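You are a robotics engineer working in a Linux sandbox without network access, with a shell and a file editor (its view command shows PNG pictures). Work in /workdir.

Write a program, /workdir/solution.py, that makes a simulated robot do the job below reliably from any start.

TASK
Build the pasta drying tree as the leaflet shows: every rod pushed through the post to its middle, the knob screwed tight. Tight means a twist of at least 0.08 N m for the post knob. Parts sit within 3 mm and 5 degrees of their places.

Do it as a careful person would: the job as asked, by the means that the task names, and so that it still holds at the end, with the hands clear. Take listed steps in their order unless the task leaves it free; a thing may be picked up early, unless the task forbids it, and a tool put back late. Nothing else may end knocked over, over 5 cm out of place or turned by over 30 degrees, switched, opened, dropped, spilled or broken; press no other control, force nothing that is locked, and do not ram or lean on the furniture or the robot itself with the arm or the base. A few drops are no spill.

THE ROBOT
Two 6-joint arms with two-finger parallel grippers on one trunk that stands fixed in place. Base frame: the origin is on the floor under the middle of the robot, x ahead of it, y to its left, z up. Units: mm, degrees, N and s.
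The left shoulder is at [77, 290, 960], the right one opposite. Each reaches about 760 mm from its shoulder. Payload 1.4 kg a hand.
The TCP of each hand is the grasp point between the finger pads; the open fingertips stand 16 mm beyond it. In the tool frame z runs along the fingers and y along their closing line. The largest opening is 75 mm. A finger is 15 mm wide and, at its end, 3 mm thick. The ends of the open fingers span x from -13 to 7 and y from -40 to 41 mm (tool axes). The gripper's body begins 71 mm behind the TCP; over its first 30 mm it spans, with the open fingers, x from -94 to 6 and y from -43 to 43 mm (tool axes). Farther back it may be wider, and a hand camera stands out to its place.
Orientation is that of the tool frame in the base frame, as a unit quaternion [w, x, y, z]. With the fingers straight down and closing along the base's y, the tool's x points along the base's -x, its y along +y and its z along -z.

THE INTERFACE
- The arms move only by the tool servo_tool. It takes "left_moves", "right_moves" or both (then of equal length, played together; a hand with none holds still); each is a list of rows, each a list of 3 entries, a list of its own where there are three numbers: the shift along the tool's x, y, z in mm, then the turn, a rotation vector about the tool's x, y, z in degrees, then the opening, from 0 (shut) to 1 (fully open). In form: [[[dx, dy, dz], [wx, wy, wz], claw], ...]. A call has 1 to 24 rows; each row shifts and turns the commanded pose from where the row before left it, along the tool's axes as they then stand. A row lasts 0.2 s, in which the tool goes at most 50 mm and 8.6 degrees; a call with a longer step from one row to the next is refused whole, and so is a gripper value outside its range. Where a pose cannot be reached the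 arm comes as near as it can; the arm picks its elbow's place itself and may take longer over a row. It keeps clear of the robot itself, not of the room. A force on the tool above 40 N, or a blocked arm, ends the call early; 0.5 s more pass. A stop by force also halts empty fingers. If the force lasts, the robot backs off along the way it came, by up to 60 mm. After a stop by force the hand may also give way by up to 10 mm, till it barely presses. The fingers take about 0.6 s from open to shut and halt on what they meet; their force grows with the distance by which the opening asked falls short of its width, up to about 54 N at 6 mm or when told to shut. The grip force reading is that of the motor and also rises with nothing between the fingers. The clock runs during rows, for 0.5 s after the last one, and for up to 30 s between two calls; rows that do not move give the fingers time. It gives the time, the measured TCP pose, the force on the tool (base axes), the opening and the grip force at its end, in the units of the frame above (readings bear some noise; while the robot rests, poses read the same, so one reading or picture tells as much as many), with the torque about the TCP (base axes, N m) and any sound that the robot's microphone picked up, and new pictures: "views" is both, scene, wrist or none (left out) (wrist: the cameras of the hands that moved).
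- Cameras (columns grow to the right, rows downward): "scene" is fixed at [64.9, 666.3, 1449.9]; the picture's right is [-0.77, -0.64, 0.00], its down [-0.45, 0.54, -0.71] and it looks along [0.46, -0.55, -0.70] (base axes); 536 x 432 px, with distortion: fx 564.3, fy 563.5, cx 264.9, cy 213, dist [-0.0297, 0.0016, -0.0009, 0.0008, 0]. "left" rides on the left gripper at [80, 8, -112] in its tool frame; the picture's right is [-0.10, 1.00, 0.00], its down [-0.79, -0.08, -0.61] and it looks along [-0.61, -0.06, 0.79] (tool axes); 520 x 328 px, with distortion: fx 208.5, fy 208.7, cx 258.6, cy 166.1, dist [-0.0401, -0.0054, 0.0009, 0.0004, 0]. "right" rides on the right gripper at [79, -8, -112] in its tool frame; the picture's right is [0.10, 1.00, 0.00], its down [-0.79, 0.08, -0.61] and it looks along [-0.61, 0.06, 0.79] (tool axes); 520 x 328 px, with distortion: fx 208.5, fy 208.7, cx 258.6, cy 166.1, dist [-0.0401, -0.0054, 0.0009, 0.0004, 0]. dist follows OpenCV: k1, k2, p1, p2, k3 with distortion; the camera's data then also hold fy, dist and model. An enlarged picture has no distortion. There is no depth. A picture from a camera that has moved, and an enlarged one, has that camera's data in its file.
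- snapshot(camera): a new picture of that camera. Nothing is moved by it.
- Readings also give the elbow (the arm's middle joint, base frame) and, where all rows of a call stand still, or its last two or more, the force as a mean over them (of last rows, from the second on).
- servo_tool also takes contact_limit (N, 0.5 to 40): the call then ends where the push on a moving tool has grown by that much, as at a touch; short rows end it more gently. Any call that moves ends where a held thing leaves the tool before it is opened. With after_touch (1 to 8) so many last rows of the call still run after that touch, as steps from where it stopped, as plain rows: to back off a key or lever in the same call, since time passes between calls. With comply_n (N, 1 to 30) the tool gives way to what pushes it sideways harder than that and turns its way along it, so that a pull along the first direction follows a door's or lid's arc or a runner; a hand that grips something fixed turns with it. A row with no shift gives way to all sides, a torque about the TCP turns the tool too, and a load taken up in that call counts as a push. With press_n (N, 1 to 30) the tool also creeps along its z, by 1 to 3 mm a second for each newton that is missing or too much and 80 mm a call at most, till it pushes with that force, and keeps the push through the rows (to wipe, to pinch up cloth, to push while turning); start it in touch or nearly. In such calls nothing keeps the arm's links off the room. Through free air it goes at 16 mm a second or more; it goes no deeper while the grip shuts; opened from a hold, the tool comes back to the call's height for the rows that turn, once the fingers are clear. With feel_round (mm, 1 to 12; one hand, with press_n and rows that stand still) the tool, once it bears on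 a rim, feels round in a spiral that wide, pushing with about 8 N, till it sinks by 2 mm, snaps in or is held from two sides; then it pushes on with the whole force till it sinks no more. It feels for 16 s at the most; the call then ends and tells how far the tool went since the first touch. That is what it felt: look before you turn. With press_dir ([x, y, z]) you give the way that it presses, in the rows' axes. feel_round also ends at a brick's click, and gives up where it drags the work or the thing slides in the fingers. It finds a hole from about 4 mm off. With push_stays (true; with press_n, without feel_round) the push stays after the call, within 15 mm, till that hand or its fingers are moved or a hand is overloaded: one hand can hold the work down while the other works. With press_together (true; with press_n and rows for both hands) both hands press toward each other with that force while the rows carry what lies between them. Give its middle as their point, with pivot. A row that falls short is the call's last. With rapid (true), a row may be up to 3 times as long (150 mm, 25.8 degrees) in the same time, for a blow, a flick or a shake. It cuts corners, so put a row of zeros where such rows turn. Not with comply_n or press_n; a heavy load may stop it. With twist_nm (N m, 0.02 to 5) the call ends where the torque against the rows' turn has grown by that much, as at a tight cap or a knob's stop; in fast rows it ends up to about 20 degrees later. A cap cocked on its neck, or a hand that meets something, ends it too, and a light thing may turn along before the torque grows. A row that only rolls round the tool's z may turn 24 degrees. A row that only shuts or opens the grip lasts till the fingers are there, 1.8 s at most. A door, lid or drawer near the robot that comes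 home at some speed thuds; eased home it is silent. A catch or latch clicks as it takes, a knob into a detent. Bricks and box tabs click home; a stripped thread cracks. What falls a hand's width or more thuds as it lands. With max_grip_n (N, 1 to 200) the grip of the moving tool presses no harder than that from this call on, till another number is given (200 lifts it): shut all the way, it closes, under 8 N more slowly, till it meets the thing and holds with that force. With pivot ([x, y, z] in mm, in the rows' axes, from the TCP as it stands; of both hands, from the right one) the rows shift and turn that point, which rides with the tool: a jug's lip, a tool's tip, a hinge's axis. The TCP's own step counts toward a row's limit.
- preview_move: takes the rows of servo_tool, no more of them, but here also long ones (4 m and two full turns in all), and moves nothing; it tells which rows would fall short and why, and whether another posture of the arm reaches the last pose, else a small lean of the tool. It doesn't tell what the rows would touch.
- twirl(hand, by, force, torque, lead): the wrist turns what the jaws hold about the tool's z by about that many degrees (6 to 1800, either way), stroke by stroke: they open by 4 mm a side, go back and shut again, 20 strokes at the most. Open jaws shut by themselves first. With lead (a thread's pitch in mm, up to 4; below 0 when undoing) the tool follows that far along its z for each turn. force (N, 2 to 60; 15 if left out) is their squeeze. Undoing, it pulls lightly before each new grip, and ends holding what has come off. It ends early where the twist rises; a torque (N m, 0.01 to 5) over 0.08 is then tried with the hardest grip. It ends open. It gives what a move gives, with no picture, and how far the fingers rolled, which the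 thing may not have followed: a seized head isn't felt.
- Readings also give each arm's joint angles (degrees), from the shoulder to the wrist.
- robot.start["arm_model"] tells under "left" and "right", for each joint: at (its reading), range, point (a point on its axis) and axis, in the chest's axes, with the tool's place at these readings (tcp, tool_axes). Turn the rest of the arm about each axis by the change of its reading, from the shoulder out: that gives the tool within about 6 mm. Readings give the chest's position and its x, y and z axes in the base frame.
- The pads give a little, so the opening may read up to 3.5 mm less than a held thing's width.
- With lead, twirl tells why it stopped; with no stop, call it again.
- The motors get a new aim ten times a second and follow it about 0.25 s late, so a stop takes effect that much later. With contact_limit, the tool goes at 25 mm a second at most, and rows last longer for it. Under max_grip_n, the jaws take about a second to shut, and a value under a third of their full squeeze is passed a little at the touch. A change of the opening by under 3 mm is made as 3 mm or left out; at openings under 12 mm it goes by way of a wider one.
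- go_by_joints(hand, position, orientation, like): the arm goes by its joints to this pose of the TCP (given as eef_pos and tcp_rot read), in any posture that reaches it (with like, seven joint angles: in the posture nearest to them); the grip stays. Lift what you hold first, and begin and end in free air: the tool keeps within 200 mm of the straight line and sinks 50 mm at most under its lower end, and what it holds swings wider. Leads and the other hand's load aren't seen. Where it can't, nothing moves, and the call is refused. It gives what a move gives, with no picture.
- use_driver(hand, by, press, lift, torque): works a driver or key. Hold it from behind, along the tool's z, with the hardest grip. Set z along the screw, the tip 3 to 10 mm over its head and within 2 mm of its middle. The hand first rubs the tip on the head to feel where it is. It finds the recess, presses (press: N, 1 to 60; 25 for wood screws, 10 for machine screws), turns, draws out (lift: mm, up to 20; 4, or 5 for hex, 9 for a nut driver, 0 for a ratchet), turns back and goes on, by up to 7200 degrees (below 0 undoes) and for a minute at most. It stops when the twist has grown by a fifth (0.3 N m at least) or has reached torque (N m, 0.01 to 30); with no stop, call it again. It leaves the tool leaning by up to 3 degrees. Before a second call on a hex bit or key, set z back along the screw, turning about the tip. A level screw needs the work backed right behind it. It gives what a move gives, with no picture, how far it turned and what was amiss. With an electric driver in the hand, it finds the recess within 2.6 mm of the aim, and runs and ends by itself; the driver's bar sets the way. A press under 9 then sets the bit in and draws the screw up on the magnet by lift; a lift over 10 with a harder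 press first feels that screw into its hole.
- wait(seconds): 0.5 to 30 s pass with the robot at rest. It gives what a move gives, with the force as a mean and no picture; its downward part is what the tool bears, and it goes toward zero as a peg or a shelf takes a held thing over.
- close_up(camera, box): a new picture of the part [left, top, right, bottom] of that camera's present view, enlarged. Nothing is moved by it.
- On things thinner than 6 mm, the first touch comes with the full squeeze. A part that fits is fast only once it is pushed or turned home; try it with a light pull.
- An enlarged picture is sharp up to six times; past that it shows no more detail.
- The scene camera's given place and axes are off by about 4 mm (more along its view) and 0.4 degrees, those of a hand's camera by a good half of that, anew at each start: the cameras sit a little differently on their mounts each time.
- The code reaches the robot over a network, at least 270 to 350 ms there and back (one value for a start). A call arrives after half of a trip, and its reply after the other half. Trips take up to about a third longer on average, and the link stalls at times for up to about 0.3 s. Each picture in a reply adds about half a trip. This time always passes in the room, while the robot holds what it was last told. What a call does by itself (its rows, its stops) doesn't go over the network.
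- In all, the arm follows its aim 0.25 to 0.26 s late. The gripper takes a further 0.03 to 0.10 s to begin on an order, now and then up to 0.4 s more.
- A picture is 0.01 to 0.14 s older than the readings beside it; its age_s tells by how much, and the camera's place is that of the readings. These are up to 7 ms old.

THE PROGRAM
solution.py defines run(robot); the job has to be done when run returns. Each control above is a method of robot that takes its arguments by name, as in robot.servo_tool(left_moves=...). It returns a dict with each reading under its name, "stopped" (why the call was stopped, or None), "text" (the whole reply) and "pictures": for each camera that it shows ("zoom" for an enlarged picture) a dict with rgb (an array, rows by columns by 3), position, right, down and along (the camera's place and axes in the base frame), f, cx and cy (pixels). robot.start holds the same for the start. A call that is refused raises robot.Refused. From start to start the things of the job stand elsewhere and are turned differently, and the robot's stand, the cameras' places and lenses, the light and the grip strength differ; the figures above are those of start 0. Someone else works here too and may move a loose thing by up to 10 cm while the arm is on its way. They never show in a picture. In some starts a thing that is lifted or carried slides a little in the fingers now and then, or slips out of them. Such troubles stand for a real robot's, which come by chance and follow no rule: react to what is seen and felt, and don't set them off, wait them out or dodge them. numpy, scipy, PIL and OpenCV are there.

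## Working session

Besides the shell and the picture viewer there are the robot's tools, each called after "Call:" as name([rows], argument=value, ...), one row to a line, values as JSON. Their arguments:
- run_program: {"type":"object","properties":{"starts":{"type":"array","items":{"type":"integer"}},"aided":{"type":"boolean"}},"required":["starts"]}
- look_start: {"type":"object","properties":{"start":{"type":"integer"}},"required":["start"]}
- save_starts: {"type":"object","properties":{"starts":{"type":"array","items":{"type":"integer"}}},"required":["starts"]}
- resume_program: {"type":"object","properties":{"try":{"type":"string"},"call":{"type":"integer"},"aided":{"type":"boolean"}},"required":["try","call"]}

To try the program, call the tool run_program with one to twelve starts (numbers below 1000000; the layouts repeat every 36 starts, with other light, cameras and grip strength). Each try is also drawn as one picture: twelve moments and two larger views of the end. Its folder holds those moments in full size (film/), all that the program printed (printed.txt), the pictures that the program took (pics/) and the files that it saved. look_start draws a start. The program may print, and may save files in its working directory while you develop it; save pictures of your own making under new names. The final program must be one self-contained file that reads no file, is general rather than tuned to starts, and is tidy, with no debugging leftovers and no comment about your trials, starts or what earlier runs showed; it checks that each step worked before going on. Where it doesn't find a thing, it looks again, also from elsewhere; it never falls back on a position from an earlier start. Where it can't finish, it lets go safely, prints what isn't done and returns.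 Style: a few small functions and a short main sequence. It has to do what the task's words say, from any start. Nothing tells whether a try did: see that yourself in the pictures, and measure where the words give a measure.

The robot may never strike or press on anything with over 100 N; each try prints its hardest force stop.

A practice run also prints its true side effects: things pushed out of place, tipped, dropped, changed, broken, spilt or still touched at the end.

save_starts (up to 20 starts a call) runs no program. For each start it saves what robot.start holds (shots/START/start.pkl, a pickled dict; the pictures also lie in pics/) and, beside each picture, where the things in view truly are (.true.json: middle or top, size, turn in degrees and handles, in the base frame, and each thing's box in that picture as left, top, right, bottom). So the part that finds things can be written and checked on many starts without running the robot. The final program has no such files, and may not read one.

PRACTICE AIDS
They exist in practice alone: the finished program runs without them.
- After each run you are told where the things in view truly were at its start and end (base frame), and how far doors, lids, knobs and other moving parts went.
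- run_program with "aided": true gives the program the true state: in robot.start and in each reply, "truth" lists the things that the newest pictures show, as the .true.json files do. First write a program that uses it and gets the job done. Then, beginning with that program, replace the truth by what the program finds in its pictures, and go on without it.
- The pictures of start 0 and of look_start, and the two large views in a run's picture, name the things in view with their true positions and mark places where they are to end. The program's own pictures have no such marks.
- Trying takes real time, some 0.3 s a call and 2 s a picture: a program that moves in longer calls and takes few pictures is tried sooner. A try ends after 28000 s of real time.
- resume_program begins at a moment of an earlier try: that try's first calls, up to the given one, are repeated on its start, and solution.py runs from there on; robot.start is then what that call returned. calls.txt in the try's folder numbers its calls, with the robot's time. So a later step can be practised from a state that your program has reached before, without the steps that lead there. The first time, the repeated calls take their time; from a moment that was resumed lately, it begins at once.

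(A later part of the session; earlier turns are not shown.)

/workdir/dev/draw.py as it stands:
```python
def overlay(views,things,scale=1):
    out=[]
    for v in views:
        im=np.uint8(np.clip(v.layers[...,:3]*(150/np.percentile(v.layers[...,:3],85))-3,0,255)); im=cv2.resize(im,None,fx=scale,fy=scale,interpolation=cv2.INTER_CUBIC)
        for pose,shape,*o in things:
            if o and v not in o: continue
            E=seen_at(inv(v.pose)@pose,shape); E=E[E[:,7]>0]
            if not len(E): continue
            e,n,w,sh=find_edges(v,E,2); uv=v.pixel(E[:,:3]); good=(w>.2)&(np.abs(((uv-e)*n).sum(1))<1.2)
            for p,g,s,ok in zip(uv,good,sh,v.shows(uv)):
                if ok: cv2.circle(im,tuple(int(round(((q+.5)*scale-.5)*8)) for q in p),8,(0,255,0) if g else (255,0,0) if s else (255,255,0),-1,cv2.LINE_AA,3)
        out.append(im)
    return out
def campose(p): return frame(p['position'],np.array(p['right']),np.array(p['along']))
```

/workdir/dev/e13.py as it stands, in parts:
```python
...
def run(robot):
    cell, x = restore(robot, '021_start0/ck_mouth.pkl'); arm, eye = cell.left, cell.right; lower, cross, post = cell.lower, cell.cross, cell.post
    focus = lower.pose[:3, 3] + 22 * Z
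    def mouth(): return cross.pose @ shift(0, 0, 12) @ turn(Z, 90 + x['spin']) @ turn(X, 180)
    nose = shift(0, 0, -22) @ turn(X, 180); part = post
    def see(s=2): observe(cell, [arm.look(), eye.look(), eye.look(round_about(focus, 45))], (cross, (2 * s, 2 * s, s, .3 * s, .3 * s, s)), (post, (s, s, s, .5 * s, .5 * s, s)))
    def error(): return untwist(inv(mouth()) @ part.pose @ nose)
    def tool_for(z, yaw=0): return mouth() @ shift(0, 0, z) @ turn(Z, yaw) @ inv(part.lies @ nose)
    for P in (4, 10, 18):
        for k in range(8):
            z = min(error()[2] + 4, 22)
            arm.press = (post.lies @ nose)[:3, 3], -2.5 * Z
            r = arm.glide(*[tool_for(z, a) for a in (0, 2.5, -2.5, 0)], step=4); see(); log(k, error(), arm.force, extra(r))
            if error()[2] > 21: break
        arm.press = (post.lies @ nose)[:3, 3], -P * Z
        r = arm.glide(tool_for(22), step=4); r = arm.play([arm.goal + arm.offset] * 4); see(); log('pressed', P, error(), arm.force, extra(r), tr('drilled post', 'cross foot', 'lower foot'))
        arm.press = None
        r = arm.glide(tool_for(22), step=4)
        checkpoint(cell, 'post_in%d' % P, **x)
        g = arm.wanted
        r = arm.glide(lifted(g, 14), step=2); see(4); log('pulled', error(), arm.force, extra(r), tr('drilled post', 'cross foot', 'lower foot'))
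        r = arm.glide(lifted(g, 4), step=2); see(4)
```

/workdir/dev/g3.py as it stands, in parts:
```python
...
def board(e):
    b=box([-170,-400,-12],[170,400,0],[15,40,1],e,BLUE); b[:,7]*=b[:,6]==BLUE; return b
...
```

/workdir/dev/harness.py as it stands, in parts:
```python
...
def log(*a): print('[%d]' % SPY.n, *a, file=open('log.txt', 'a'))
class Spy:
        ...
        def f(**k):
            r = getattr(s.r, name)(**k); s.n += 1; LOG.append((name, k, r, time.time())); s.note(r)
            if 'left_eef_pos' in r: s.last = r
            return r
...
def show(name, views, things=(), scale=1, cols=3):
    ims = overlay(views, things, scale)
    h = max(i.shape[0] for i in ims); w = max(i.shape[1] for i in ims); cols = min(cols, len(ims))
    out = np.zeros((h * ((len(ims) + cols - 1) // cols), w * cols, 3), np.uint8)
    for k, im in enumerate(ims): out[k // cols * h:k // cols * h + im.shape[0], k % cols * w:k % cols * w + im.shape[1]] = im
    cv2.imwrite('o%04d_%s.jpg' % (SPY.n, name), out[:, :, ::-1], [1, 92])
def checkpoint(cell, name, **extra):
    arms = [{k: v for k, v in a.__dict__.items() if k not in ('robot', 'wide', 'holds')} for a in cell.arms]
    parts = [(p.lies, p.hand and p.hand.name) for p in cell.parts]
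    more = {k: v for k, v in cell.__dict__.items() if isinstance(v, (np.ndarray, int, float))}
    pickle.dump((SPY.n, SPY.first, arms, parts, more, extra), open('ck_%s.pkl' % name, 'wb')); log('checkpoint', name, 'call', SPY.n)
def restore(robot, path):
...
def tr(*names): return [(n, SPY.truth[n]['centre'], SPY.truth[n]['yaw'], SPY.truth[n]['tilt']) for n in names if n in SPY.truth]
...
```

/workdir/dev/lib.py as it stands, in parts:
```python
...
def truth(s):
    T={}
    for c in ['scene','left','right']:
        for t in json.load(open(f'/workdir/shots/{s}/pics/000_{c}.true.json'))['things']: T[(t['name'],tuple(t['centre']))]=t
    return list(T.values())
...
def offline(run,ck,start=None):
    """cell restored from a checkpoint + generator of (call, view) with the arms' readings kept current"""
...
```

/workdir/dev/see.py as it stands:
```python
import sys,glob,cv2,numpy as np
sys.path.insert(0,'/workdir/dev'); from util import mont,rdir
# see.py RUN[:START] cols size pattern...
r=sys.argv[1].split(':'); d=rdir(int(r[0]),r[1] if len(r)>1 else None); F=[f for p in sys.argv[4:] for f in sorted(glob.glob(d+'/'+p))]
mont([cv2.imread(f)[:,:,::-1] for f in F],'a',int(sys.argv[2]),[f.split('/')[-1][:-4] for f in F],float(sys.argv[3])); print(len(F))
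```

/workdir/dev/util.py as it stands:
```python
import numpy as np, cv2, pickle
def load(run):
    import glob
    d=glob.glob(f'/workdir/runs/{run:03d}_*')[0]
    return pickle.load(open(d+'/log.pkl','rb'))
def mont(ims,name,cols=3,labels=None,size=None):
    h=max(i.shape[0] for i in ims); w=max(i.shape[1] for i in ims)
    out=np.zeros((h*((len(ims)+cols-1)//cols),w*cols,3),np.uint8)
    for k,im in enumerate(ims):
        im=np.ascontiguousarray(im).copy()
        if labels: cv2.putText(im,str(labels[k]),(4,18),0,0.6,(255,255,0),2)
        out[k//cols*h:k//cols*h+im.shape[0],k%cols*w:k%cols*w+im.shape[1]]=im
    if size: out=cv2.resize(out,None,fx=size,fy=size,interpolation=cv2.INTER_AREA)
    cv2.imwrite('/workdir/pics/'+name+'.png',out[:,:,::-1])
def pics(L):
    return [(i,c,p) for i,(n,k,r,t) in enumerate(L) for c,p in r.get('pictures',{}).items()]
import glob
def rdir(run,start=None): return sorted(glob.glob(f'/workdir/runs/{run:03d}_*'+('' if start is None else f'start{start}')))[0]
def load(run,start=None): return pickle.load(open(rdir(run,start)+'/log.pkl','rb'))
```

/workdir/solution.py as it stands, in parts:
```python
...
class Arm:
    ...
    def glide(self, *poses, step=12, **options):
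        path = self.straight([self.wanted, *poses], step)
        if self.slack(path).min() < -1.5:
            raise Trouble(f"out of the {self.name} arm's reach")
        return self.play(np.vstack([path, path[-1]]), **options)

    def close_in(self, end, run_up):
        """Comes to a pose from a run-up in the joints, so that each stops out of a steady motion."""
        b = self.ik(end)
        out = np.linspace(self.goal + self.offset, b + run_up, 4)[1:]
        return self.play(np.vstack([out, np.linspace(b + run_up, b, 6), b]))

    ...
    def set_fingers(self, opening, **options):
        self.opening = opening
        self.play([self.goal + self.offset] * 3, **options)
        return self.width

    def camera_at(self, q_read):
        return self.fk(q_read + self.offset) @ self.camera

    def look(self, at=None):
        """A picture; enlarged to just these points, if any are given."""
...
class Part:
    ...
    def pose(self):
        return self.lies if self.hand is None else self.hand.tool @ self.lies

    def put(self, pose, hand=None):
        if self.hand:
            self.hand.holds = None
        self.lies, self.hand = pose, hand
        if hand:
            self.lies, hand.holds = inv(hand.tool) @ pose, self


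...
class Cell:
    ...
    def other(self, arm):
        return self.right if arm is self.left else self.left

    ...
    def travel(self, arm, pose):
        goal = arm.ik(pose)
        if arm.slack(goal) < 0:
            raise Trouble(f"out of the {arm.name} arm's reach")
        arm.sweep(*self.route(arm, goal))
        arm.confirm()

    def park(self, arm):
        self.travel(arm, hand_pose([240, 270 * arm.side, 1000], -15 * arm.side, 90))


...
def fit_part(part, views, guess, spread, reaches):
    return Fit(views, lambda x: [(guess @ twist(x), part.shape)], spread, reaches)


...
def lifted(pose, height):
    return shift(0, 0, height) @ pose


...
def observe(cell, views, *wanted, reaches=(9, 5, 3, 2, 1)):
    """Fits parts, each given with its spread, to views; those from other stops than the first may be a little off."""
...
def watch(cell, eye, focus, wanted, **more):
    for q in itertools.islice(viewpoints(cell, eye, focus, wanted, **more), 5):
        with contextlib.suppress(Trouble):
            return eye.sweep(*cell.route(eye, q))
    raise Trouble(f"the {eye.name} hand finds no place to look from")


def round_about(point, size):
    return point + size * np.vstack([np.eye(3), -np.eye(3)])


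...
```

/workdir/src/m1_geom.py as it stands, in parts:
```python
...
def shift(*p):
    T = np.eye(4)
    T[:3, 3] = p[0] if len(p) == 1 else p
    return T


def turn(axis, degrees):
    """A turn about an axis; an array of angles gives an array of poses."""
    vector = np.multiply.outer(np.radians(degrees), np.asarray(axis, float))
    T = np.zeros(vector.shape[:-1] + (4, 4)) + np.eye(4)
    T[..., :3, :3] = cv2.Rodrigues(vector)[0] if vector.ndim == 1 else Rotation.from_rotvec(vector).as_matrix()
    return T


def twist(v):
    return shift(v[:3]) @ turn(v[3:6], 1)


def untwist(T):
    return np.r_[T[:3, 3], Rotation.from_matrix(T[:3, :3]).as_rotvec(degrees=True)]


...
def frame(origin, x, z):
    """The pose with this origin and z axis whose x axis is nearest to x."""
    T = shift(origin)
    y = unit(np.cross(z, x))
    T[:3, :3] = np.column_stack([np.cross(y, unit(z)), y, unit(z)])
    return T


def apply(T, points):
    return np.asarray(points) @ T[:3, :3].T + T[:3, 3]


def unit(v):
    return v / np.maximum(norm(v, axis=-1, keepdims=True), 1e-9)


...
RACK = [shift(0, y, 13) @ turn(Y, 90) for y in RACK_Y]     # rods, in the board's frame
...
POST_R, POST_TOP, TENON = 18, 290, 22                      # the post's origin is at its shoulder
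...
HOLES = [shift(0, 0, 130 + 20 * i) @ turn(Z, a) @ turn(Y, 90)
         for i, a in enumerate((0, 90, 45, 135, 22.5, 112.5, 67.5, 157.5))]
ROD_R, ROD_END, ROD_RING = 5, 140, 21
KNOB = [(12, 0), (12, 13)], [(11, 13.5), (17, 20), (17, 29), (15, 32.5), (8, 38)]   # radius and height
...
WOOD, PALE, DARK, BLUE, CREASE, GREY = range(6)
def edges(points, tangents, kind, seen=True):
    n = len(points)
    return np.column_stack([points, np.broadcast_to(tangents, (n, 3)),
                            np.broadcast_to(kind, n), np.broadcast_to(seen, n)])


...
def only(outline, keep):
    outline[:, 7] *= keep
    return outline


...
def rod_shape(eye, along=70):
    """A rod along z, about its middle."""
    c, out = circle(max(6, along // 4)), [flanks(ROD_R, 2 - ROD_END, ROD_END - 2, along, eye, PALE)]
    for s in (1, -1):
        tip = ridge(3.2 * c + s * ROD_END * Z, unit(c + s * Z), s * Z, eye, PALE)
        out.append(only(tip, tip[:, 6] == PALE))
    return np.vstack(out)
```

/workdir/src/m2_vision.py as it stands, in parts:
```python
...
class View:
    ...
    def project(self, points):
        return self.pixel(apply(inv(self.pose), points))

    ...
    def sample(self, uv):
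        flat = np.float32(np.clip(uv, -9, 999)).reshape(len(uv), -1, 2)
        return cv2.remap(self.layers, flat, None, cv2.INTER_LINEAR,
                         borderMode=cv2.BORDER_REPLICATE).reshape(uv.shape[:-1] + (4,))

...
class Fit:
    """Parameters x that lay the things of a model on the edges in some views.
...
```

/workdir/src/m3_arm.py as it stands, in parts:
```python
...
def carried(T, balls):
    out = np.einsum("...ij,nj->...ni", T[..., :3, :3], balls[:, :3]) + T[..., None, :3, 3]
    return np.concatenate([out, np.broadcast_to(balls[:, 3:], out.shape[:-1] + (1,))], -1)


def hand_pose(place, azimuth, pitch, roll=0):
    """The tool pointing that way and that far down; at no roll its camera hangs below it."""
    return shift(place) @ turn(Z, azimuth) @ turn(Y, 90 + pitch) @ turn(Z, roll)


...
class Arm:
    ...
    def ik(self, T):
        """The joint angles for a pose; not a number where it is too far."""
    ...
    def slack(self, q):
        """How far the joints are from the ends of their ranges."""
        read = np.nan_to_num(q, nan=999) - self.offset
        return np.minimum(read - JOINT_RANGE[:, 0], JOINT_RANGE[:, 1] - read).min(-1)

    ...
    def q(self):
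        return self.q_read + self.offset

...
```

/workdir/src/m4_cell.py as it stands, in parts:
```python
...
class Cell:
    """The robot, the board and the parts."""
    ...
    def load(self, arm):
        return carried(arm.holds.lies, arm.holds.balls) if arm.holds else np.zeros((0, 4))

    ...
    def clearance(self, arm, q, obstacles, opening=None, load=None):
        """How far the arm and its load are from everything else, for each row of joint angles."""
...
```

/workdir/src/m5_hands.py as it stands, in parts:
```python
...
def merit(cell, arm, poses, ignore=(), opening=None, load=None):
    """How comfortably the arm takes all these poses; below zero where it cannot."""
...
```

View /workdir/pics/a.png

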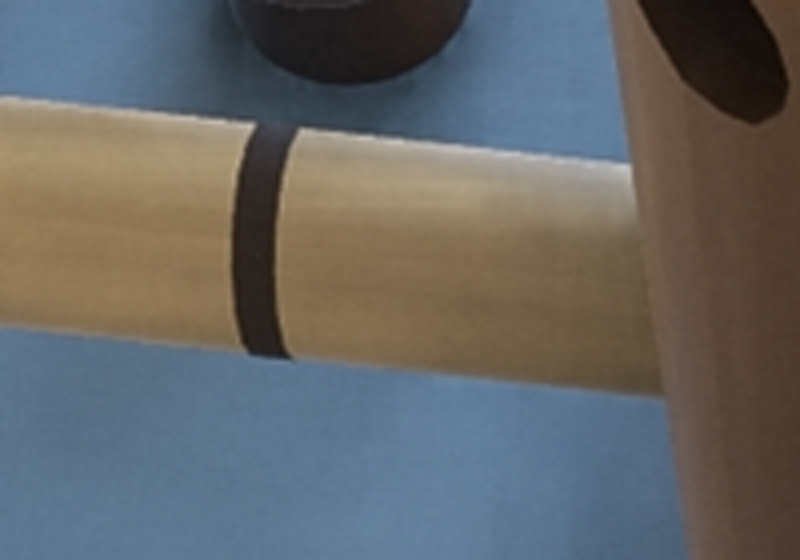

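```bash
cd /workdir; python3 - <<'E'
s=open('src/m1_geom.py').read()
s=s.replace('''        out.append(only(tip, tip[:, 6] == PALE))
    return np.vstack(out)
''','''        out.append(only(tip, tip[:, 6] == PALE))
    for ring, s in itertools.product((ROD_RING, -ROD_RING), (1, -1)):
        points = ROD_R * c + (ring + s) * Z
        out.append(edges(points, np.cross(c, s * Z), DARK, (unit(eye - points) * c).sum(1) > .45))
    return np.vstack(out)
''')
open('src/m1_geom.py','w').write(s)
E
cat > dev/rod1.py <<'E'
def rod_grasp(s, lean, flip=180): return shift(0, 0, s) @ turn(Y, 90 - lean) @ turn(Z, flip) @ shift(0, 0, -7)

def relocate(part, views, guesses):
    fits = [fit_part(part, views, guess, (4, 4, 1.5, 1, 1, 1), (7, 4, 2.5)) for guess in guesses]
    best = max(fits, key=lambda fit: fit.count); log('relocate', [int(f.count) for f in fits])
    part.put(best.poses[0], part.hand)

def leaned(pose, way, angle):
    edge = frame(pose[:3, 3], way, Z) @ shift(POST_R, 0, 0)
    return edge @ turn(Y, angle) @ inv(edge) @ pose

def fetch(cell, arm, rod, g):
    arm.opening = 28
    cell.travel(arm, rod.pose @ g @ shift(0, 0, -50))
    observe(cell, [arm.look()], (rod, (1, 4, 5, .7, .3, .01)))
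    arm.glide(rod.pose @ g @ shift(0, 0, -20), rod.pose @ g, step=5)
    log('width', arm.set_fingers(0, max_grip_n=20)); rod.put(rod.pose, arm)
    arm.glide(lifted(arm.tool, 50))
    observe(cell, [arm.look()], (rod, (2, 2, 3, 1, 1, .01))); log('in hand', untwist(rod.lies @ g))

def thread(cell, arm, rod, hole, roll, PITCH=3, soft=6):
    post, eye = cell.post, cell.other(arm)
    def bore(): return post.pose @ hole
    def error(): return untwist(inv(bore()) @ rod.pose @ turn(Z, -roll))
    def tool_for(line, z): return line @ shift(0, 0, z) @ turn(Z, roll) @ inv(rod.lies) if rod.hand else None
    def see(s=1, guesses=None):
        views = [arm.look(), eye.look(), eye.look(round_about(bore()[:3, 3], 50))]
        if guesses: relocate(post, views[1:2], guesses)
        observe(cell, views, (post, (2 * s, 2 * s, s, .5 * s, .5 * s, s)), (rod, (s, s, s, .5 * s, .5 * s, .01)))
    def entry(): return bore() @ shift(0, 0, -POST_R) @ turn(Y, PITCH) @ shift(0, 0, -ROD_END)
    def state(name): log(name, 'rod', error(), 'post', untwist(inv(frame(upright[:3, 3], way, Z)) @ post.pose @ inv(upright) @ frame(upright[:3, 3], way, Z)), arm.force, tr('drilled post', 'cross foot'))
    cell.travel(arm, tool_for(entry(), -22))
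    watch(cell, eye, apply(bore(), [0, 0, -20]), [bore()[:3, :3] @ [-.8, .6 * arm.side, z] for z in (-.2, .3)])
    log('eye', apply(inv(bore()), eye.camera_at(eye.q_read)[:3, 3]))
    see(2); arm.glide(tool_for(entry(), -8), step=4); see()
    def miss(): return apply(inv(bore()) @ rod.pose, [0, 0, ROD_END])
    run_up, lags = arm.run_up(tool_for(entry(), -14), tool_for(entry(), -3)), [untwist(inv(arm.tool) @ arm.wanted)]
    for _ in range(10):
        arm.close_in(tool_for(entry(), -3) @ twist(np.mean(lags[-3:], 0)), run_up)
        lags.append(untwist(inv(arm.tool) @ arm.wanted)); log('  by readings', miss())
        if norm(miss()[:2]) < .8:
            see(); log('  by sight', miss())
            if norm(miss()[:2]) < .8: break
    upright, way = post.pose, unit(bore()[:3, 2] * [1, 1, 0])
    line = leaned(upright, way, PITCH) @ hole
    def guesses(stroke): return [post.pose] + [shift(way * d) @ leaned(upright, way, PITCH) for d in np.arange(0, stroke, 10)]
    arm.glide(shift(way * 10) @ arm.wanted, tool_for(line, -122), step=2); see(2, guesses(30)); state('in')
    g = inv(rod.lies); rod.put(rod.pose); arm.set_fingers(28); see(2, [post.pose, upright]); state('released')
    arm.glide(rod.pose @ shift(0, 0, -130) @ g, step=8); see(2); state('back')
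    arm.set_fingers(0, max_grip_n=soft); rod.put(rod.pose, arm)
    for z in (-105, -70, -35, 0):
        arm.glide(tool_for(line, z), step=4); see(2, guesses(40)); state(z)
    rod.put(rod.pose); arm.set_fingers(28); see(2, guesses(30) + [upright]); state('released')
    arm.glide(arm.tool @ shift(0, 0, -40)); see(2); state('away')
E
cat > dev/e17.py <<'E'
@guarded
def run(robot):
    cell, x = restore(robot, '023_start0/ck_post_free.pkl'); arm = cell.right; post = cell.post
    for k, h in ((0, 0), (1, 7)):
        rod = cell.rods[k]; rod.put(cell.board @ RACK[k] @ turn(X, 180))
        hole = HOLES[h] if (post.pose @ HOLES[h])[1, 2] > 0 else HOLES[h] @ turn(X, 180)
        fetch(cell, arm, rod, rod_grasp(80, -15))
        thread(cell, arm, rod, hole, -55)
        cell.park(cell.left)
        checkpoint(cell, 'rod%d' % k)
E
cat > dev/mk.sh <<'E'
#!/bin/bash
# mk.sh experiment.py... : sources + harness + experiment -> solution.py
cd /workdir; cat src/m*.py dev/draw.py dev/harness.py $(for f in "$@"; do echo dev/$f; done) > solution.py; python3 -c "import ast;ast.parse(open('solution.py').read())" && wc -l solution.py
E
dev/mk.sh rod1.py e17.py
```

```text
1201 solution.py
```

Call:
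resume_program(try="023_start0", call=126, aided=true)

```text
start 0: the program ran to its end; ended at 485 s after 130 calls; force stops 0; side effects: none; picture: runs/026_start0/film.png
truly, at the start (base frame, mm): lower foot middle [411.0, 28.0, 764.0], turned 4.0 degrees; cross foot middle [450.0, 241.0, 764.0], turned 10.0 degrees; drilled post middle [622.0, 46.0, 774.0], turned -138.0 degrees; drying rod middle [488.0, 398.0, 765.0], turned -1.0 degrees; drying rod middle [487.0, 358.0, 765.0], turned -1.0 degrees; drying rod middle [487.0, 318.0, 765.0], turned -1.0 degrees; drying rod middle [482.0, -152.0, 765.0], turned -1.0 degrees; drying rod middle [481.0, -192.0, 765.0], turned -1.0 degrees; drying rod middle [481.0, -232.0, 765.0], turned -1.0 degrees; drying rod middle [480.0, -272.0, 765.0], turned -1.0 degrees; drying rod middle [480.0, -312.0, 765.0], turned -1.0 degrees; post knob middle [397.0, -80.0, 771.0], turned 164.0 degrees; dowel board middle [484.0, 43.0, 757.0], turned -91.0 degrees
truly, at the end (base frame, mm): lower foot middle [417.0, 49.0, 764.0], turned -30.0 degrees; cross foot middle [417.0, 49.0, 764.0], turned -120.0 degrees; drilled post middle [417.0, 49.0, 916.0], turned -30.0 degrees; drying rod middle [488.0, 398.0, 765.0], turned -1.0 degrees; drying rod middle [487.0, 358.0, 765.0], turned -1.0 degrees; drying rod middle [487.0, 318.0, 765.0], turned -1.0 degrees; drying rod middle [405.0, 55.0, 905.0], turned -31.0 degrees; drying rod middle [521.0, -143.0, 767.0], turned -68.0 degrees; drying rod middle [481.0, -233.0, 765.0], turned -1.0 degrees; drying rod middle [480.0, -272.0, 765.0], turned -1.0 degrees; drying rod middle [480.0, -312.0, 765.0], turned -1.0 degrees; post knob middle [397.0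, -80.0, 771.0], turned 164.0 degrees; dowel board middle [484.0, 43.0, 757.0], turned -91.0 degrees
```

```bash
cd /workdir; grep -v observe runs/026_start0/log.txt | sed "s/'drilled post', //; s/'cross foot', //"
```

```text
[132] width 9.1
[134] in hand [ 3.04  0.53 -2.43  0.14 -0.   -0.1 ]
[137] eye [-139.14  -85.55   26.78]
[145]   by readings [  0.09   0.25 -21.63]
[148]   by sight [  0.31   0.51 -21.62]
[153] relocate [70, 75, 39, 20]
[153] in rod [  -2.45    1.55 -120.15    0.82    1.26   -0.29] post [-0.22 -1.1   1.47  0.26  2.01  0.24] [ 2.5  0.4 -0.5] [([411.0, 50.0, 916.0], -32.0, 2), ([414.0, 46.0, 764.0], -121.0, 0)]
[157] relocate [67, 79]
[157] released rod [   2.6     1.19 -115.78    0.72   -1.24    0.33] post [-0.11 -0.88  0.89 -0.4   0.02  0.37] [ 1.3  0.6 -0.8] [([415.0, 46.0, 916.0], -32.0, 0), ([414.0, 46.0, 764.0], -121.0, 0)]
[161] back rod [   3.68    1.05 -116.8     0.17   -1.05    0.35] post [-0.41 -0.12  0.37 -0.41 -0.05  0.03] [-2.9 -0.3  0.2] [([415.0, 46.0, 916.0], -32.0, 0), ([414.0, 46.0, 764.0], -121.0, 0)]
[166] relocate [82, 39, 33, 12, 37]
[166] -105 rod [  -3.04    0.18 -106.75    0.05    1.64    0.52] post [ 5.28 -1.41 -0.56 -0.2   0.96 -0.12] [ 2.9  0.5 -0.8] [([412.0, 48.0, 916.0], -32.0, 1), ([414.0, 46.0, 764.0], -121.0, 0)]
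[170] relocate [77, 77, 39, 16, 24]
[170] -70 rod [  2.02   3.35 -68.87   0.1    1.88   0.21] post [ 3.18 -4.43  3.64 -0.19  0.89  0.13] [ 2.4  0.4 -0.7] [([412.0, 48.0, 916.0], -32.0, 1), ([414.0, 46.0, 764.0], -121.0, 0)]
[174] relocate [82, 79, 37, 25, 40]
[174] -35 rod [ -1.67   0.69 -41.5    0.82   1.43   0.43] post [ 1.2   0.18  0.78 -0.21  1.16  0.74] [2.5 0.6 0.2] [([411.0, 47.0, 916.0], -32.0, 1), ([414.0, 46.0, 764.0], -121.0, 0)]
[178] relocate [70, 72, 38, 15, 38]
[178] 0 rod [-0.17  0.44 -4.21 -0.03  1.53 -0.13] post [-0.   -1.1   1.25 -0.33  1.55  0.46] [ 3.6  0.2 -0.9] [([411.0, 48.0, 916.0], -32.0, 1), ([414.0, 46.0, 764.0], -121.0, 0)]
[182] relocate [66, 28, 29, 29, 77]
[182] released rod [ 0.49  0.47  0.52 -0.19  0.26 -0.08] post [-1.48 -0.85  0.69 -0.37  0.12  0.26] [ 2.   1.1 -0.4] [([415.0, 45.0, 916.0], -32.0, 0), ([416.0, 45.0, 764.0], -122.0, 0)]
[186] away rod [ 0.58  0.49  0.48 -0.19  0.07 -0.19] post [-3.82 -0.16  0.81 -0.26 -0.04  0.25] [ 1.3  1.2 -1. ] [([415.0, 45.0, 916.0], -32.0, 0), ([416.0, 45.0, 764.0], -122.0, 0)]
[188] checkpoint rod0 call 188
[193] width 9.1
[195] in hand [ 1.5   0.6  -2.53  0.21 -0.29 -0.  ]
[198] eye [-113.6   -43.13   43.23]
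[206]   by readings [ -0.89  -0.04 -21.55]
[207]   by readings [  0.38   0.78 -21.16]
[208]   by readings [  0.     0.85 -21.67]
[209]   by readings [  0.61   0.63 -20.96]
[210]   by readings [  0.85  -0.7  -20.68]
[211]   by readings [ -1.83  -0.27 -21.02]
[212]   by readings [ -0.16   0.58 -20.76]
[215]   by sight [  0.01   0.65 -20.63]
[220] relocate [22, 33, 26, 30]
[220] in rod [  -1.91    3.12 -140.      3.25    1.09   -2.56] post [5.96 6.32 0.39 1.78 3.09 0.06] [-0.3 -3.  -0.6] [([407.0, 64.0, 919.0], -30.0, 7), ([416.0, 48.0, 767.0], -120.0, 3)]
[224] relocate [25, 77]
[224] released rod [  -6.81    4.9  -122.62    3.66    1.81   -1.12] post [-3.2  -2.38  0.1   0.29  1.59  0.94] [-0.4 -1.1 -0.2] [([417.0, 49.0, 916.0], -30.0, 0), ([417.0, 49.0, 764.0], -120.0, 0)]
[228] back rod [  -9.37    6.31 -122.55    3.07    2.83   -1.17] post [-3.76 -3.37 -0.04  0.38  1.55  0.94] [-1.8 -0.2 -0.5] [([417.0, 49.0, 916.0], -30.0, 0), ([417.0, 49.0, 764.0], -120.0, 0)]
[233] relocate [87, 46, 25, 53, 37]
[233] -105 rod [  4.03   5.72 -93.54   2.15  -0.57   0.16] post [-2.26 -2.35  0.06  0.27  1.55  0.94] [ 0.6 -0.7  0.7] [([417.0, 49.0, 916.0], -30.0, 0), ([417.0, 49.0, 764.0], -120.0, 0)]
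[237] relocate [85, 44, 11, 41, 36]
[237] -70 rod [ -4.26   4.93 -59.95   0.93   0.75  -0.44] post [-0.71 -2.37 -0.45  0.21  1.53  0.94] [-0.5 -0.4 -0.6] [([417.0, 49.0, 916.0], -30.0, 0), ([417.0, 49.0, 764.0], -120.0, 0)]
[241] relocate [86, 46, 25, 41, 39]
[241] -35 rod [ -5.45   6.02 -23.46   1.45   1.08  -0.53] post [-3.69 -4.18 -0.35  0.14  1.24  1.85] [ 1.2  0.1 -0.1] [([417.0, 49.0, 916.0], -30.0, 0), ([417.0, 49.0, 764.0], -120.0, 0)]
[245] relocate [82, 24, 36, 49, 44]
[245] 0 rod [ 1.58  3.56 14.29  0.51  0.65 -0.1 ] post [-3.32 -2.68  0.02  0.44  1.17  1.27] [-1.1 -1.8 -1.2] [([417.0, 49.0, 916.0], -30.0, 0), ([417.0, 49.0, 764.0], -120.0, 0)]
[249] relocate [80, 21, 25, 45, 80]
[249] released rod [ 4.22  4.75 14.89  0.93 -0.33 -0.22] post [-3.6  -2.11  0.03  0.55  1.11  1.31] [-0.3 -1.8 -0.5] [([417.0, 49.0, 916.0], -30.0, 0), ([417.0, 49.0, 764.0], -120.0, 0)]
[253] away rod [ 4.22  4.49 15.37  1.4  -0.3  -0.23] post [-4.02 -2.5  -0.13  0.56  1.1   1.54] [2.2 1.2 0.2] [([417.0, 49.0, 916.0], -30.0, 0), ([417.0, 49.0, 764.0], -120.0, 0)]
[256] checkpoint rod1 call 256
```

```bash
cd /workdir; grep observe runs/026_start0/log.txt | tail -22 | cut -c1-220; python3 dev/see.py 26 1 .68 'o0186*' 'o0201*' 'o0215*' 'o0220*'
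```

```text
[157] observe ['post', 'rod 1'] [0.5, -1.1, 0.8, -0.3, 0.0, 0.1, 4.7, 8.6, 0.4, 3.5, -2.8, -0.0, 0.3, 0.3, -0.0, 0.2, -0.2, -0.5] [(126, 0.89), (93, 0.78), (150, 0.79), (95, 0.77)]
[161] observe ['post', 'rod 1'] [-0.3, 0.8, -0.5, -0.0, -0.1, -0.3, -0.1, 2.2, -1.5, -0.2, -0.1, 0.0, 0.6, 0.8, -0.7, 0.0, -0.1, -0.0] [(0, 0.0), (43, 0.4), (160, 0.81), (107, 0.77)]
[166] observe ['post', 'rod 1'] [5.0, -2.0, -0.5, -0.0, 0.2, -0.1, 0.6, 1.1, -0.6, 0.2, 0.2, 0.0, -5.0, -2.1, -1.0, -0.0, -0.0, 0.1] [(0, 0.0), (59, 0.61), (154, 0.79), (113, 0.73)]
[170] observe ['post', 'rod 1'] [-2.3, -3.9, 4.7, -0.1, -0.1, 0.3, 0.8, -0.1, -0.3, -0.0, -0.0, 0.0, 2.8, -2.0, 5.5, -0.3, -0.1, -0.1] [(0, 0.0), (49, 0.52), (156, 0.79), (163, 0.78)]
[174] observe ['post', 'rod 1'] [-2.3, 3.3, -2.9, -0.1, 0.2, 0.5, -0.7, -0.3, -9.3, 0.2, 0.0, 0.0, 1.3, 3.4, -4.4, -0.1, 0.1, 0.1] [(52, 0.96), (39, 0.59), (161, 0.79), (144, 0.78)]
[178] observe ['post', 'rod 1'] [3.5, -0.8, 0.7, -0.1, -1.1, 0.1, 0.1, -0.1, -6.8, -0.2, -0.3, 0.0, 0.7, -0.0, 0.5, 0.2, 0.3, 0.0] [(118, 0.86), (37, 0.6), (148, 0.77), (110, 0.64)]
[182] observe ['post', 'rod 1'] [0.1, -1.3, 0.6, -0.2, 0.1, 0.0, 0.4, 1.3, 0.1, 2.2, -1.5, 0.0, 0.3, 0.1, -0.4, 0.1, -0.1, -0.2] [(131, 0.85), (47, 0.59), (141, 0.75), (116, 0.66)]
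[186] observe ['post', 'rod 1'] [-2.3, 0.7, 0.1, 0.1, -0.2, -0.0, -0.4, 0.3, -2.7, 0.3, -0.2, 0.0, 2.6, 0.8, -0.0, -0.1, -0.2, 0.1] [(155, 0.87), (43, 0.49), (154, 0.77), (146, 0.73)]
[191] observe ['rod 2'] [-0.2, 1.4, 1.3, 0.3, 0.0, 0.0] [(147, 0.92)]
[195] observe ['rod 2'] [-0.9, -0.3, 0.6, -0.2, 0.3, 0.0] [(87, 0.74)]
[201] observe ['post', 'rod 2'] [3.3, -4.4, -2.3, -1.1, -0.3, 0.7, 0.3, -0.1, 0.7, -0.1, -0.7, 0.0, 1.7, 1.3, 1.6, -0.7, 0.3, 0.1] [(3, 0.75), (102, 0.73), (153, 0.61), (83, 0.49)]
[205] observe ['post', 'rod 2'] [-0.1, -0.7, 1.4, 0.1, -0.0, -0.0, 0.1, -0.1, -0.2, -0.0, 0.1, 0.0, 1.5, -0.4, 0.9, -0.3, 0.0, -0.1] [(11, 0.58), (93, 0.68), (152, 0.59), (74, 0.45)]
[215] observe ['post', 'rod 2'] [-0.1, 0.5, 0.4, 0.1, -0.0, -0.3, -0.3, -0.1, -0.1, -0.0, -0.0, 0.0, 1.2, 1.3, -0.4, -0.1, 0.1, -0.0] [(17, 0.55), (92, 0.72), (155, 0.61), (63, 0.4)]
[220] observe ['post', 'rod 2'] [4.2, 3.4, 0.3, 0.8, -0.9, 0.1, 1.2, 0.0, -0.1, 0.1, 0.7, 0.0, 0.4, -0.8, -0.9, 0.4, 0.4, -0.7] [(9, 0.1), (85, 0.69), (46, 0.2), (94, 0.55)]
[224] observe ['post', 'rod 2'] [3.1, 1.0, 1.6, 0.3, -0.2, 1.0, 0.9, -1.6, 1.0, 0.5, -0.8, -0.0, -0.7, 0.5, 2.4, -0.2, -0.4, -0.1] [(124, 0.9), (11, 0.1), (153, 0.71), (22, 0.11)]
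[228] observe ['post', 'rod 2'] [-0.9, -0.7, -0.2, 0.1, -0.1, -0.0, -1.2, -1.9, -0.8, -1.1, 0.1, -0.0, 0.9, -1.1, -0.9, 0.1, -0.1, 0.1] [(0, 0.0), (16, 0.15), (167, 0.73), (12, 0.08)]
[233] observe ['post', 'rod 2'] [1.2, 1.2, 0.3, 0.1, 0.2, -0.0, 1.9, 4.0, 0.2, 2.0, -0.2, 0.0, -1.1, 1.4, 1.2, -0.0, 0.0, -0.1] [(0, 0.0), (8, 0.12), (163, 0.74), (15, 0.08)]
[237] observe ['post', 'rod 2'] [0.9, 0.1, -0.4, 0.1, 0.1, -0.0, 0.3, -0.1, -0.5, 0.3, -0.4, 0.0, -1.4, 0.1, 0.5, -0.0, 0.0, -0.1] [(0, 0.0), (9, 0.14), (164, 0.74), (14, 0.08)]
[241] observe ['post', 'rod 2'] [-4.1, 0.6, 0.1, 0.0, -0.1, 0.9, 0.6, -1.3, -3.3, 0.4, -0.4, -0.0, 3.3, -0.2, -3.5, 0.1, -0.3, -0.1] [(42, 0.95), (9, 0.24), (162, 0.73), (11, 0.09)]
[245] observe ['post', 'rod 2'] [0.2, 2.4, 0.3, 0.5, -0.0, -0.6, 0.2, 0.9, 0.0, 0.2, -0.9, -0.0, -0.0, 0.3, -0.2, -0.3, -0.2, 0.1] [(117, 0.88), (6, 0.15), (155, 0.73), (12, 0.1)]
[249] observe ['post', 'rod 2'] [-0.8, 1.8, 0.1, 0.3, 0.1, 0.0, 0.5, 2.8, 0.1, 1.1, -0.3, -0.0, 0.3, 0.2, -0.5, -0.1, -0.1, 0.1] [(116, 0.87), (12, 0.15), (155, 0.72), (8, 0.07)]
[253] observe ['post', 'rod 2'] [-0.5, -0.2, -0.2, 0.0, -0.0, 0.2, 0.6, -0.2, -0.0, 0.1, 0.2, 0.0, 0.3, -0.4, -0.5, 0.0, -0.0, 0.1] [(129, 0.9), (10, 0.12), (167, 0.75), (8, 0.06)]
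4
```

View /workdir/pics/a.png

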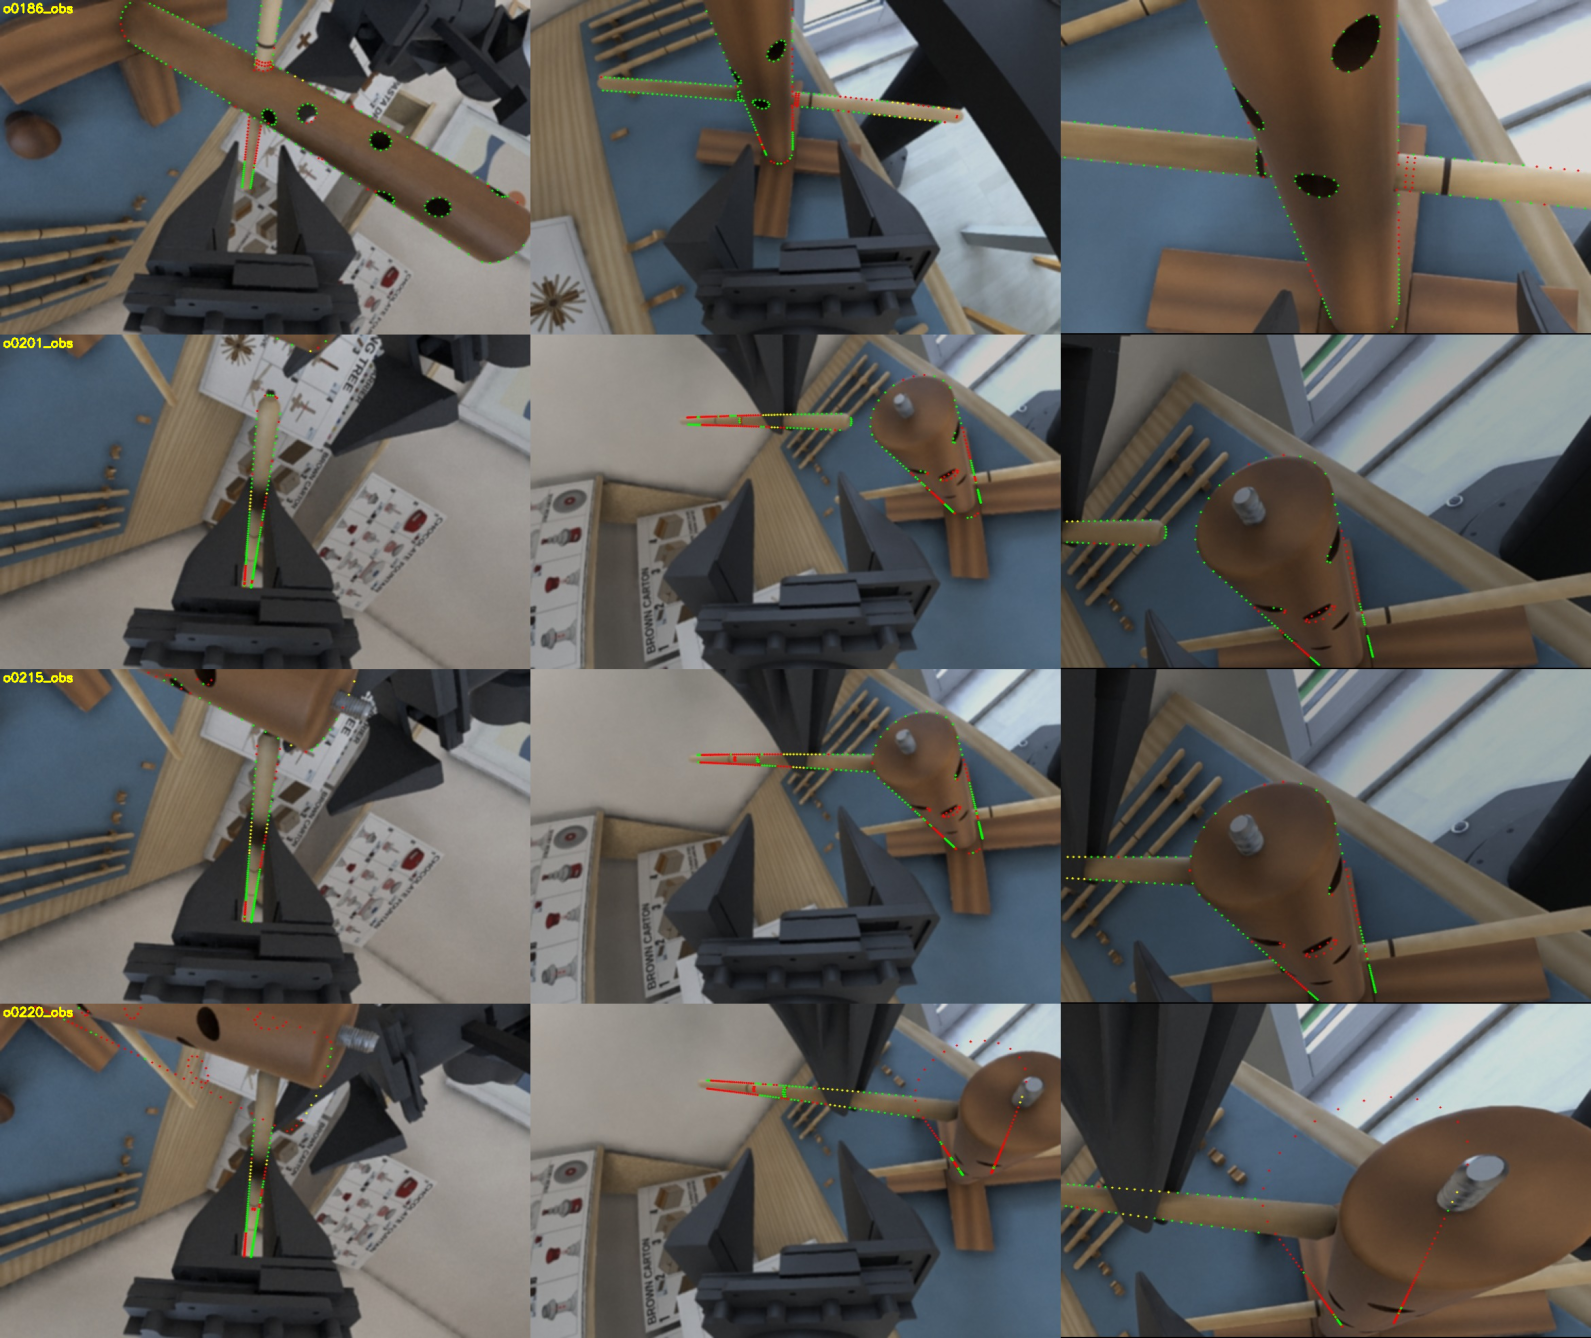

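```bash
cd /workdir/dev; cat > t23.py <<'E'
from lib import *
cell,x,G=offline(26,'023_start0/ck_post_free.pkl')
v=next(G); T=cell.board@RACK[0]
for k in range(3):
    T=cell.board@RACK[k]; f=Fit([v],lambda x:[(T@twist(x),lambda e:only(rod_shape(e),rod_shape(e)[:,6]==PALE))],[1,4,5,.7,.3,.01],(6,3,2)); P=f.poses[0]
    e=apply(inv(P),v.pose[:3,3]); n=unit(e*[1,1,0]); z=np.arange(-150,150,.25); c=v.sample(v.project(apply(P,5*n+np.outer(z,Z))))[:,:3].sum(1)
    d=c/cv2.medianBlur(np.uint8(c/4)[:,None],61)[:,0]/4
    for s in (1,-1):
        m=(z*s>12)&(z*s<40); w=np.clip(.9-d[m],0,1); print(k,s,(w*z[m]).sum()/w.sum(),w.max())
    print(f.x,f.share)
E
python3 t23.py; cat > t24.py <<'E'
from lib import *
class Rb: start=pickle.load(open('/workdir/shots/0/start.pkl','rb'))
c=Cell(Rb); arm=c.right; rb=c.rods[0].balls
for tx,ty in ((346,0),(400,0),(452,0),(400,-60),(400,60)):
  c.board=shift(tx+10,ty,752); P=shift(tx,ty,776); print('tree',tx,ty)
  obst=np.vstack([carried(P@turn(Z,a)@h,rb) for h in HOLES[-2:] for a in range(0,180,15)])
  for h in (1090,1056):
   for roll in (0,180):
    for p in (20,30,45,60,70):
      az=np.arange(-60,181,10); q=np.array([arm.ik(hand_pose([tx,ty,h],a,p,roll)) for a in az]); sl=arm.slack(q); ok=sl>3
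      if ok.any(): print('  h',h,'roll',roll,'pitch',p,'az',az[ok].min(),az[ok].max(),'n',ok.sum(),'best slack %.0f'%sl.max(),'room %.0f'%c.clearance(arm,q[ok],obst,50).max())
E
python3 t24.py
```

```text
0 1 24.2965773537099 0.063729465
0 -1 -27.06711539582435 0.15059042
[-0.17 -0.8  -0.65  0.32 -0.02 -0.  ] 1.0
1 1 nan 0.0
1 -1 -26.910942386648287 0.091453314
[ 0.14 -0.91 -0.59  0.35 -0.04 -0.  ] 0.9850746268656716
2 1 25.026592082514725 0.09540707
2 -1 -26.68729201498149 0.12728024
[-0.04 -0.74 -0.7   0.34 -0.03 -0.  ] 0.9696969696969697
tree 346 0
  h 1090 roll 0 pitch 20 az -20 110 n 14 best slack 56 room -12
  h 1090 roll 0 pitch 30 az -10 110 n 13 best slack 63 room 6
  h 1090 roll 0 pitch 45 az -10 100 n 12 best slack 39 room 26
  h 1090 roll 0 pitch 60 az 10 80 n 8 best slack 14 room 24
  h 1090 roll 180 pitch 20 az -20 110 n 2 best slack 16 room -27
  h 1090 roll 180 pitch 30 az -20 110 n 3 best slack 14 room -15
  h 1090 roll 180 pitch 45 az -10 110 n 3 best slack 8 room 12
  h 1056 roll 0 pitch 20 az -20 110 n 14 best slack 51 room -10
  h 1056 roll 0 pitch 30 az -20 110 n 14 best slack 60 room -10
  h 1056 roll 0 pitch 45 az -20 110 n 14 best slack 47 room -8
  h 1056 roll 0 pitch 60 az 0 100 n 11 best slack 23 room -8
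  h 1056 roll 0 pitch 70 az 30 60 n 4 best slack 5 room -9
  h 1056 roll 180 pitch 20 az -20 110 n 2 best slack 16 room -33
  h 1056 roll 180 pitch 30 az -20 110 n 3 best slack 20 room -24
  h 1056 roll 180 pitch 45 az -20 110 n 4 best slack 13 room -15
  h 1056 roll 180 pitch 60 az -10 110 n 2 best slack 6 room -10
tree 400 0
  h 1090 roll 0 pitch 20 az -20 100 n 13 best slack 62 room -12
  h 1090 roll 0 pitch 30 az -20 100 n 13 best slack 64 room 6
  h 1090 roll 0 pitch 45 az -10 90 n 11 best slack 38 room 26
  h 1090 roll 0 pitch 60 az 30 60 n 4 best slack 7 room 24
  h 1090 roll 180 pitch 20 az -20 110 n 2 best slack 7 room -27
  h 1090 roll 180 pitch 30 az -20 100 n 2 best slack 12 room -15
  h 1090 roll 180 pitch 45 az -20 100 n 2 best slack 8 room 12
  h 1056 roll 0 pitch 20 az -20 110 n 14 best slack 57 room -10
  h 1056 roll 0 pitch 30 az -20 110 n 14 best slack 67 room -10
  h 1056 roll 0 pitch 45 az -20 100 n 13 best slack 46 room -8
  h 1056 roll 0 pitch 60 az 0 80 n 9 best slack 19 room -8
  h 1056 roll 180 pitch 20 az -30 110 n 3 best slack 14 room -24
  h 1056 roll 180 pitch 30 az -20 110 n 3 best slack 12 room -24
  h 1056 roll 180 pitch 45 az -20 110 n 3 best slack 12 room -15
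  h 1056 roll 180 pitch 60 az 100 100 n 1 best slack 6 room -10
tree 452 0
  h 1090 roll 0 pitch 20 az -20 100 n 13 best slack 70 room -12
  h 1090 roll 0 pitch 30 az -20 90 n 12 best slack 64 room 6
  h 1090 roll 0 pitch 45 az 0 80 n 9 best slack 35 room 26
  h 1090 roll 180 pitch 20 az -30 100 n 2 best slack 11 room -20
  h 1090 roll 180 pitch 30 az 100 100 n 1 best slack 10 room -15
  h 1090 roll 180 pitch 45 az -20 -20 n 1 best slack 4 room 12
  h 1056 roll 0 pitch 20 az -30 100 n 14 best slack 64 room -10
  h 1056 roll 0 pitch 30 az -20 100 n 13 best slack 71 room -10
  h 1056 roll 0 pitch 45 az -10 90 n 11 best slack 44 room -8
  h 1056 roll 0 pitch 60 az 20 50 n 4 best slack 9 room -8
  h 1056 roll 180 pitch 20 az -30 100 n 2 best slack 16 room -24
  h 1056 roll 180 pitch 30 az -30 100 n 2 best slack 10 room -19
  h 1056 roll 180 pitch 45 az -20 100 n 2 best slack 9 room -15
tree 400 -60
  h 1090 roll 0 pitch 20 az -30 100 n 14 best slack 56 room -12
  h 1090 roll 0 pitch 30 az -30 100 n 14 best slack 63 room 6
  h 1090 roll 0 pitch 45 az -20 90 n 12 best slack 39 room 26
  h 1090 roll 0 pitch 60 az 0 70 n 8 best slack 13 room 24
  h 1090 roll 180 pitch 20 az -30 100 n 2 best slack 16 room -20
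  h 1090 roll 180 pitch 30 az -30 100 n 3 best slack 12 room -9
  h 1090 roll 180 pitch 45 az -20 100 n 3 best slack 6 room 14
  h 1090 roll 180 pitch 60 az 90 90 n 1 best slack 3 room 21
  h 1056 roll 0 pitch 20 az -30 100 n 14 best slack 52 room -10
  h 1056 roll 0 pitch 30 az -30 100 n 14 best slack 60 room -10
  h 1056 roll 0 pitch 45 az -30 100 n 14 best slack 47 room -8
  h 1056 roll 0 pitch 60 az -10 90 n 11 best slack 23 room -8
  h 1056 roll 0 pitch 70 az 20 50 n 4 best slack 5 room -9
  h 1056 roll 180 pitch 20 az -30 100 n 2 best slack 16 room -24
  h 1056 roll 180 pitch 30 az -30 100 n 3 best slack 19 room -19
  h 1056 roll 180 pitch 45 az -30 100 n 4 best slack 11 room -11
  h 1056 roll 180 pitch 60 az -20 100 n 3 best slack 5 room -10
tree 400 60
  h 1090 roll 0 pitch 20 az -10 110 n 13 best slack 70 room -12
  h 1090 roll 0 pitch 30 az -10 100 n 12 best slack 63 room 6
  h 1090 roll 0 pitch 45 az 10 90 n 9 best slack 35 room 26
  h 1090 roll 180 pitch 20 az -20 110 n 2 best slack 14 room -27
  h 1090 roll 180 pitch 30 az -20 110 n 2 best slack 12 room -15
  h 1090 roll 180 pitch 45 az -10 -10 n 1 best slack 3 room 12
  h 1056 roll 0 pitch 20 az -20 110 n 14 best slack 64 room -10
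  h 1056 roll 0 pitch 30 az -10 110 n 13 best slack 71 room -10
  h 1056 roll 0 pitch 45 az 0 100 n 11 best slack 44 room -8
  h 1056 roll 0 pitch 60 az 30 60 n 4 best slack 8 room -8
  h 1056 roll 180 pitch 20 az -20 110 n 2 best slack 16 room -33
  h 1056 roll 180 pitch 30 az -20 110 n 2 best slack 12 room -24
  h 1056 roll 180 pitch 45 az -10 110 n 2 best slack 7 room -15/workdir/dev/t23.py:9: RuntimeWarning: invalid value encountered in scalar divide
  m=(z*s>12)&(z*s<40); w=np.clip(.9-d[m],0,1); print(k,s,(w*z[m]).sum()/w.sum(),w.max())
```

```bash
cd /workdir; sed -i 's/ROD_R, ROD_END, ROD_RING = 5, 140, 21/ROD_R, ROD_END, ROD_RING = 5, 140, 26/' src/m1_geom.py
cat > dev/e18.py <<'E'
@guarded
def run(robot):
    cell, x = restore(robot, '023_start0/ck_post_free.pkl'); arm, eye = cell.right, cell.left; post, knob = cell.post, cell.knob
    log(untwist(knob.pose), SPY.truth.get('post knob'))
    at = knob.pose[:3, 3]; knob.put(shift(at))
    opts = [(merit(cell, arm, [knob.pose @ g, knob.pose @ g @ shift(0, 0, -60)], [knob], 56), a, g) for a in range(-30, 120, 10) for g in [hand_pose([0, 0, 24], a, 42)]]
    log([(int(o[0]), o[1]) for o in opts]); _, a0, g = max(opts, key=lambda o: o[0])
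    arm.opening = 56
    cell.travel(arm, knob.pose @ g @ shift(0, 0, -60))
    observe(cell, [arm.look()], (knob, (5, 5, 1, .5, .5, .01)))
    arm.glide(knob.pose @ g @ shift(0, 0, -20), knob.pose @ g, step=5)
    log('width', arm.set_fingers(0, max_grip_n=15)); knob.put(knob.pose, arm)
    arm.glide(lifted(arm.tool, 60)); log('width', arm.width)
    observe(cell, [arm.look()], (knob, (2, 2, 2, 2, 2, .01))); log('in hand', untwist(knob.lies @ g))
    def tool_for(z, az): return shift(apply(post.pose, [0, 0, POST_TOP + z])) @ turn(Z, az - a0) @ inv(knob.lies)
    cell.travel(arm, tool_for(50, 80))
    focus = apply(post.pose, [0, 0, POST_TOP + 20])
    watch(cell, eye, focus, [[-.2, 1, -.1]])
    log('eye', eye.camera_at(eye.q_read)[:3, 3] - focus)
    V = [arm.look(), eye.look(), eye.look(round_about(focus + 20 * Z, 40))]
    observe(cell, V, (post, (4, 4, 3, 1, 1, 2)), (knob, (1, 1, 1, 2, 2, .01)))
    arm.glide(tool_for(18, 80), step=4)
    V = [arm.look(), arm.look(round_about(focus, 35)), eye.look(), eye.look(round_about(focus, 35))]
    observe(cell, V, (post, (2, 2, 2, .5, .5, 2)), (knob, (1, 1, 1, 2, 2, .01)))
    show('hover', V, [(p.pose, p.shape) for p in (post, knob)], 1.5, 2)
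    log(untwist(inv(post.pose) @ knob.pose))
    checkpoint(cell, 'knob', a0=a0)
E
dev/mk.sh e18.py
```

```text
1164 solution.py
```

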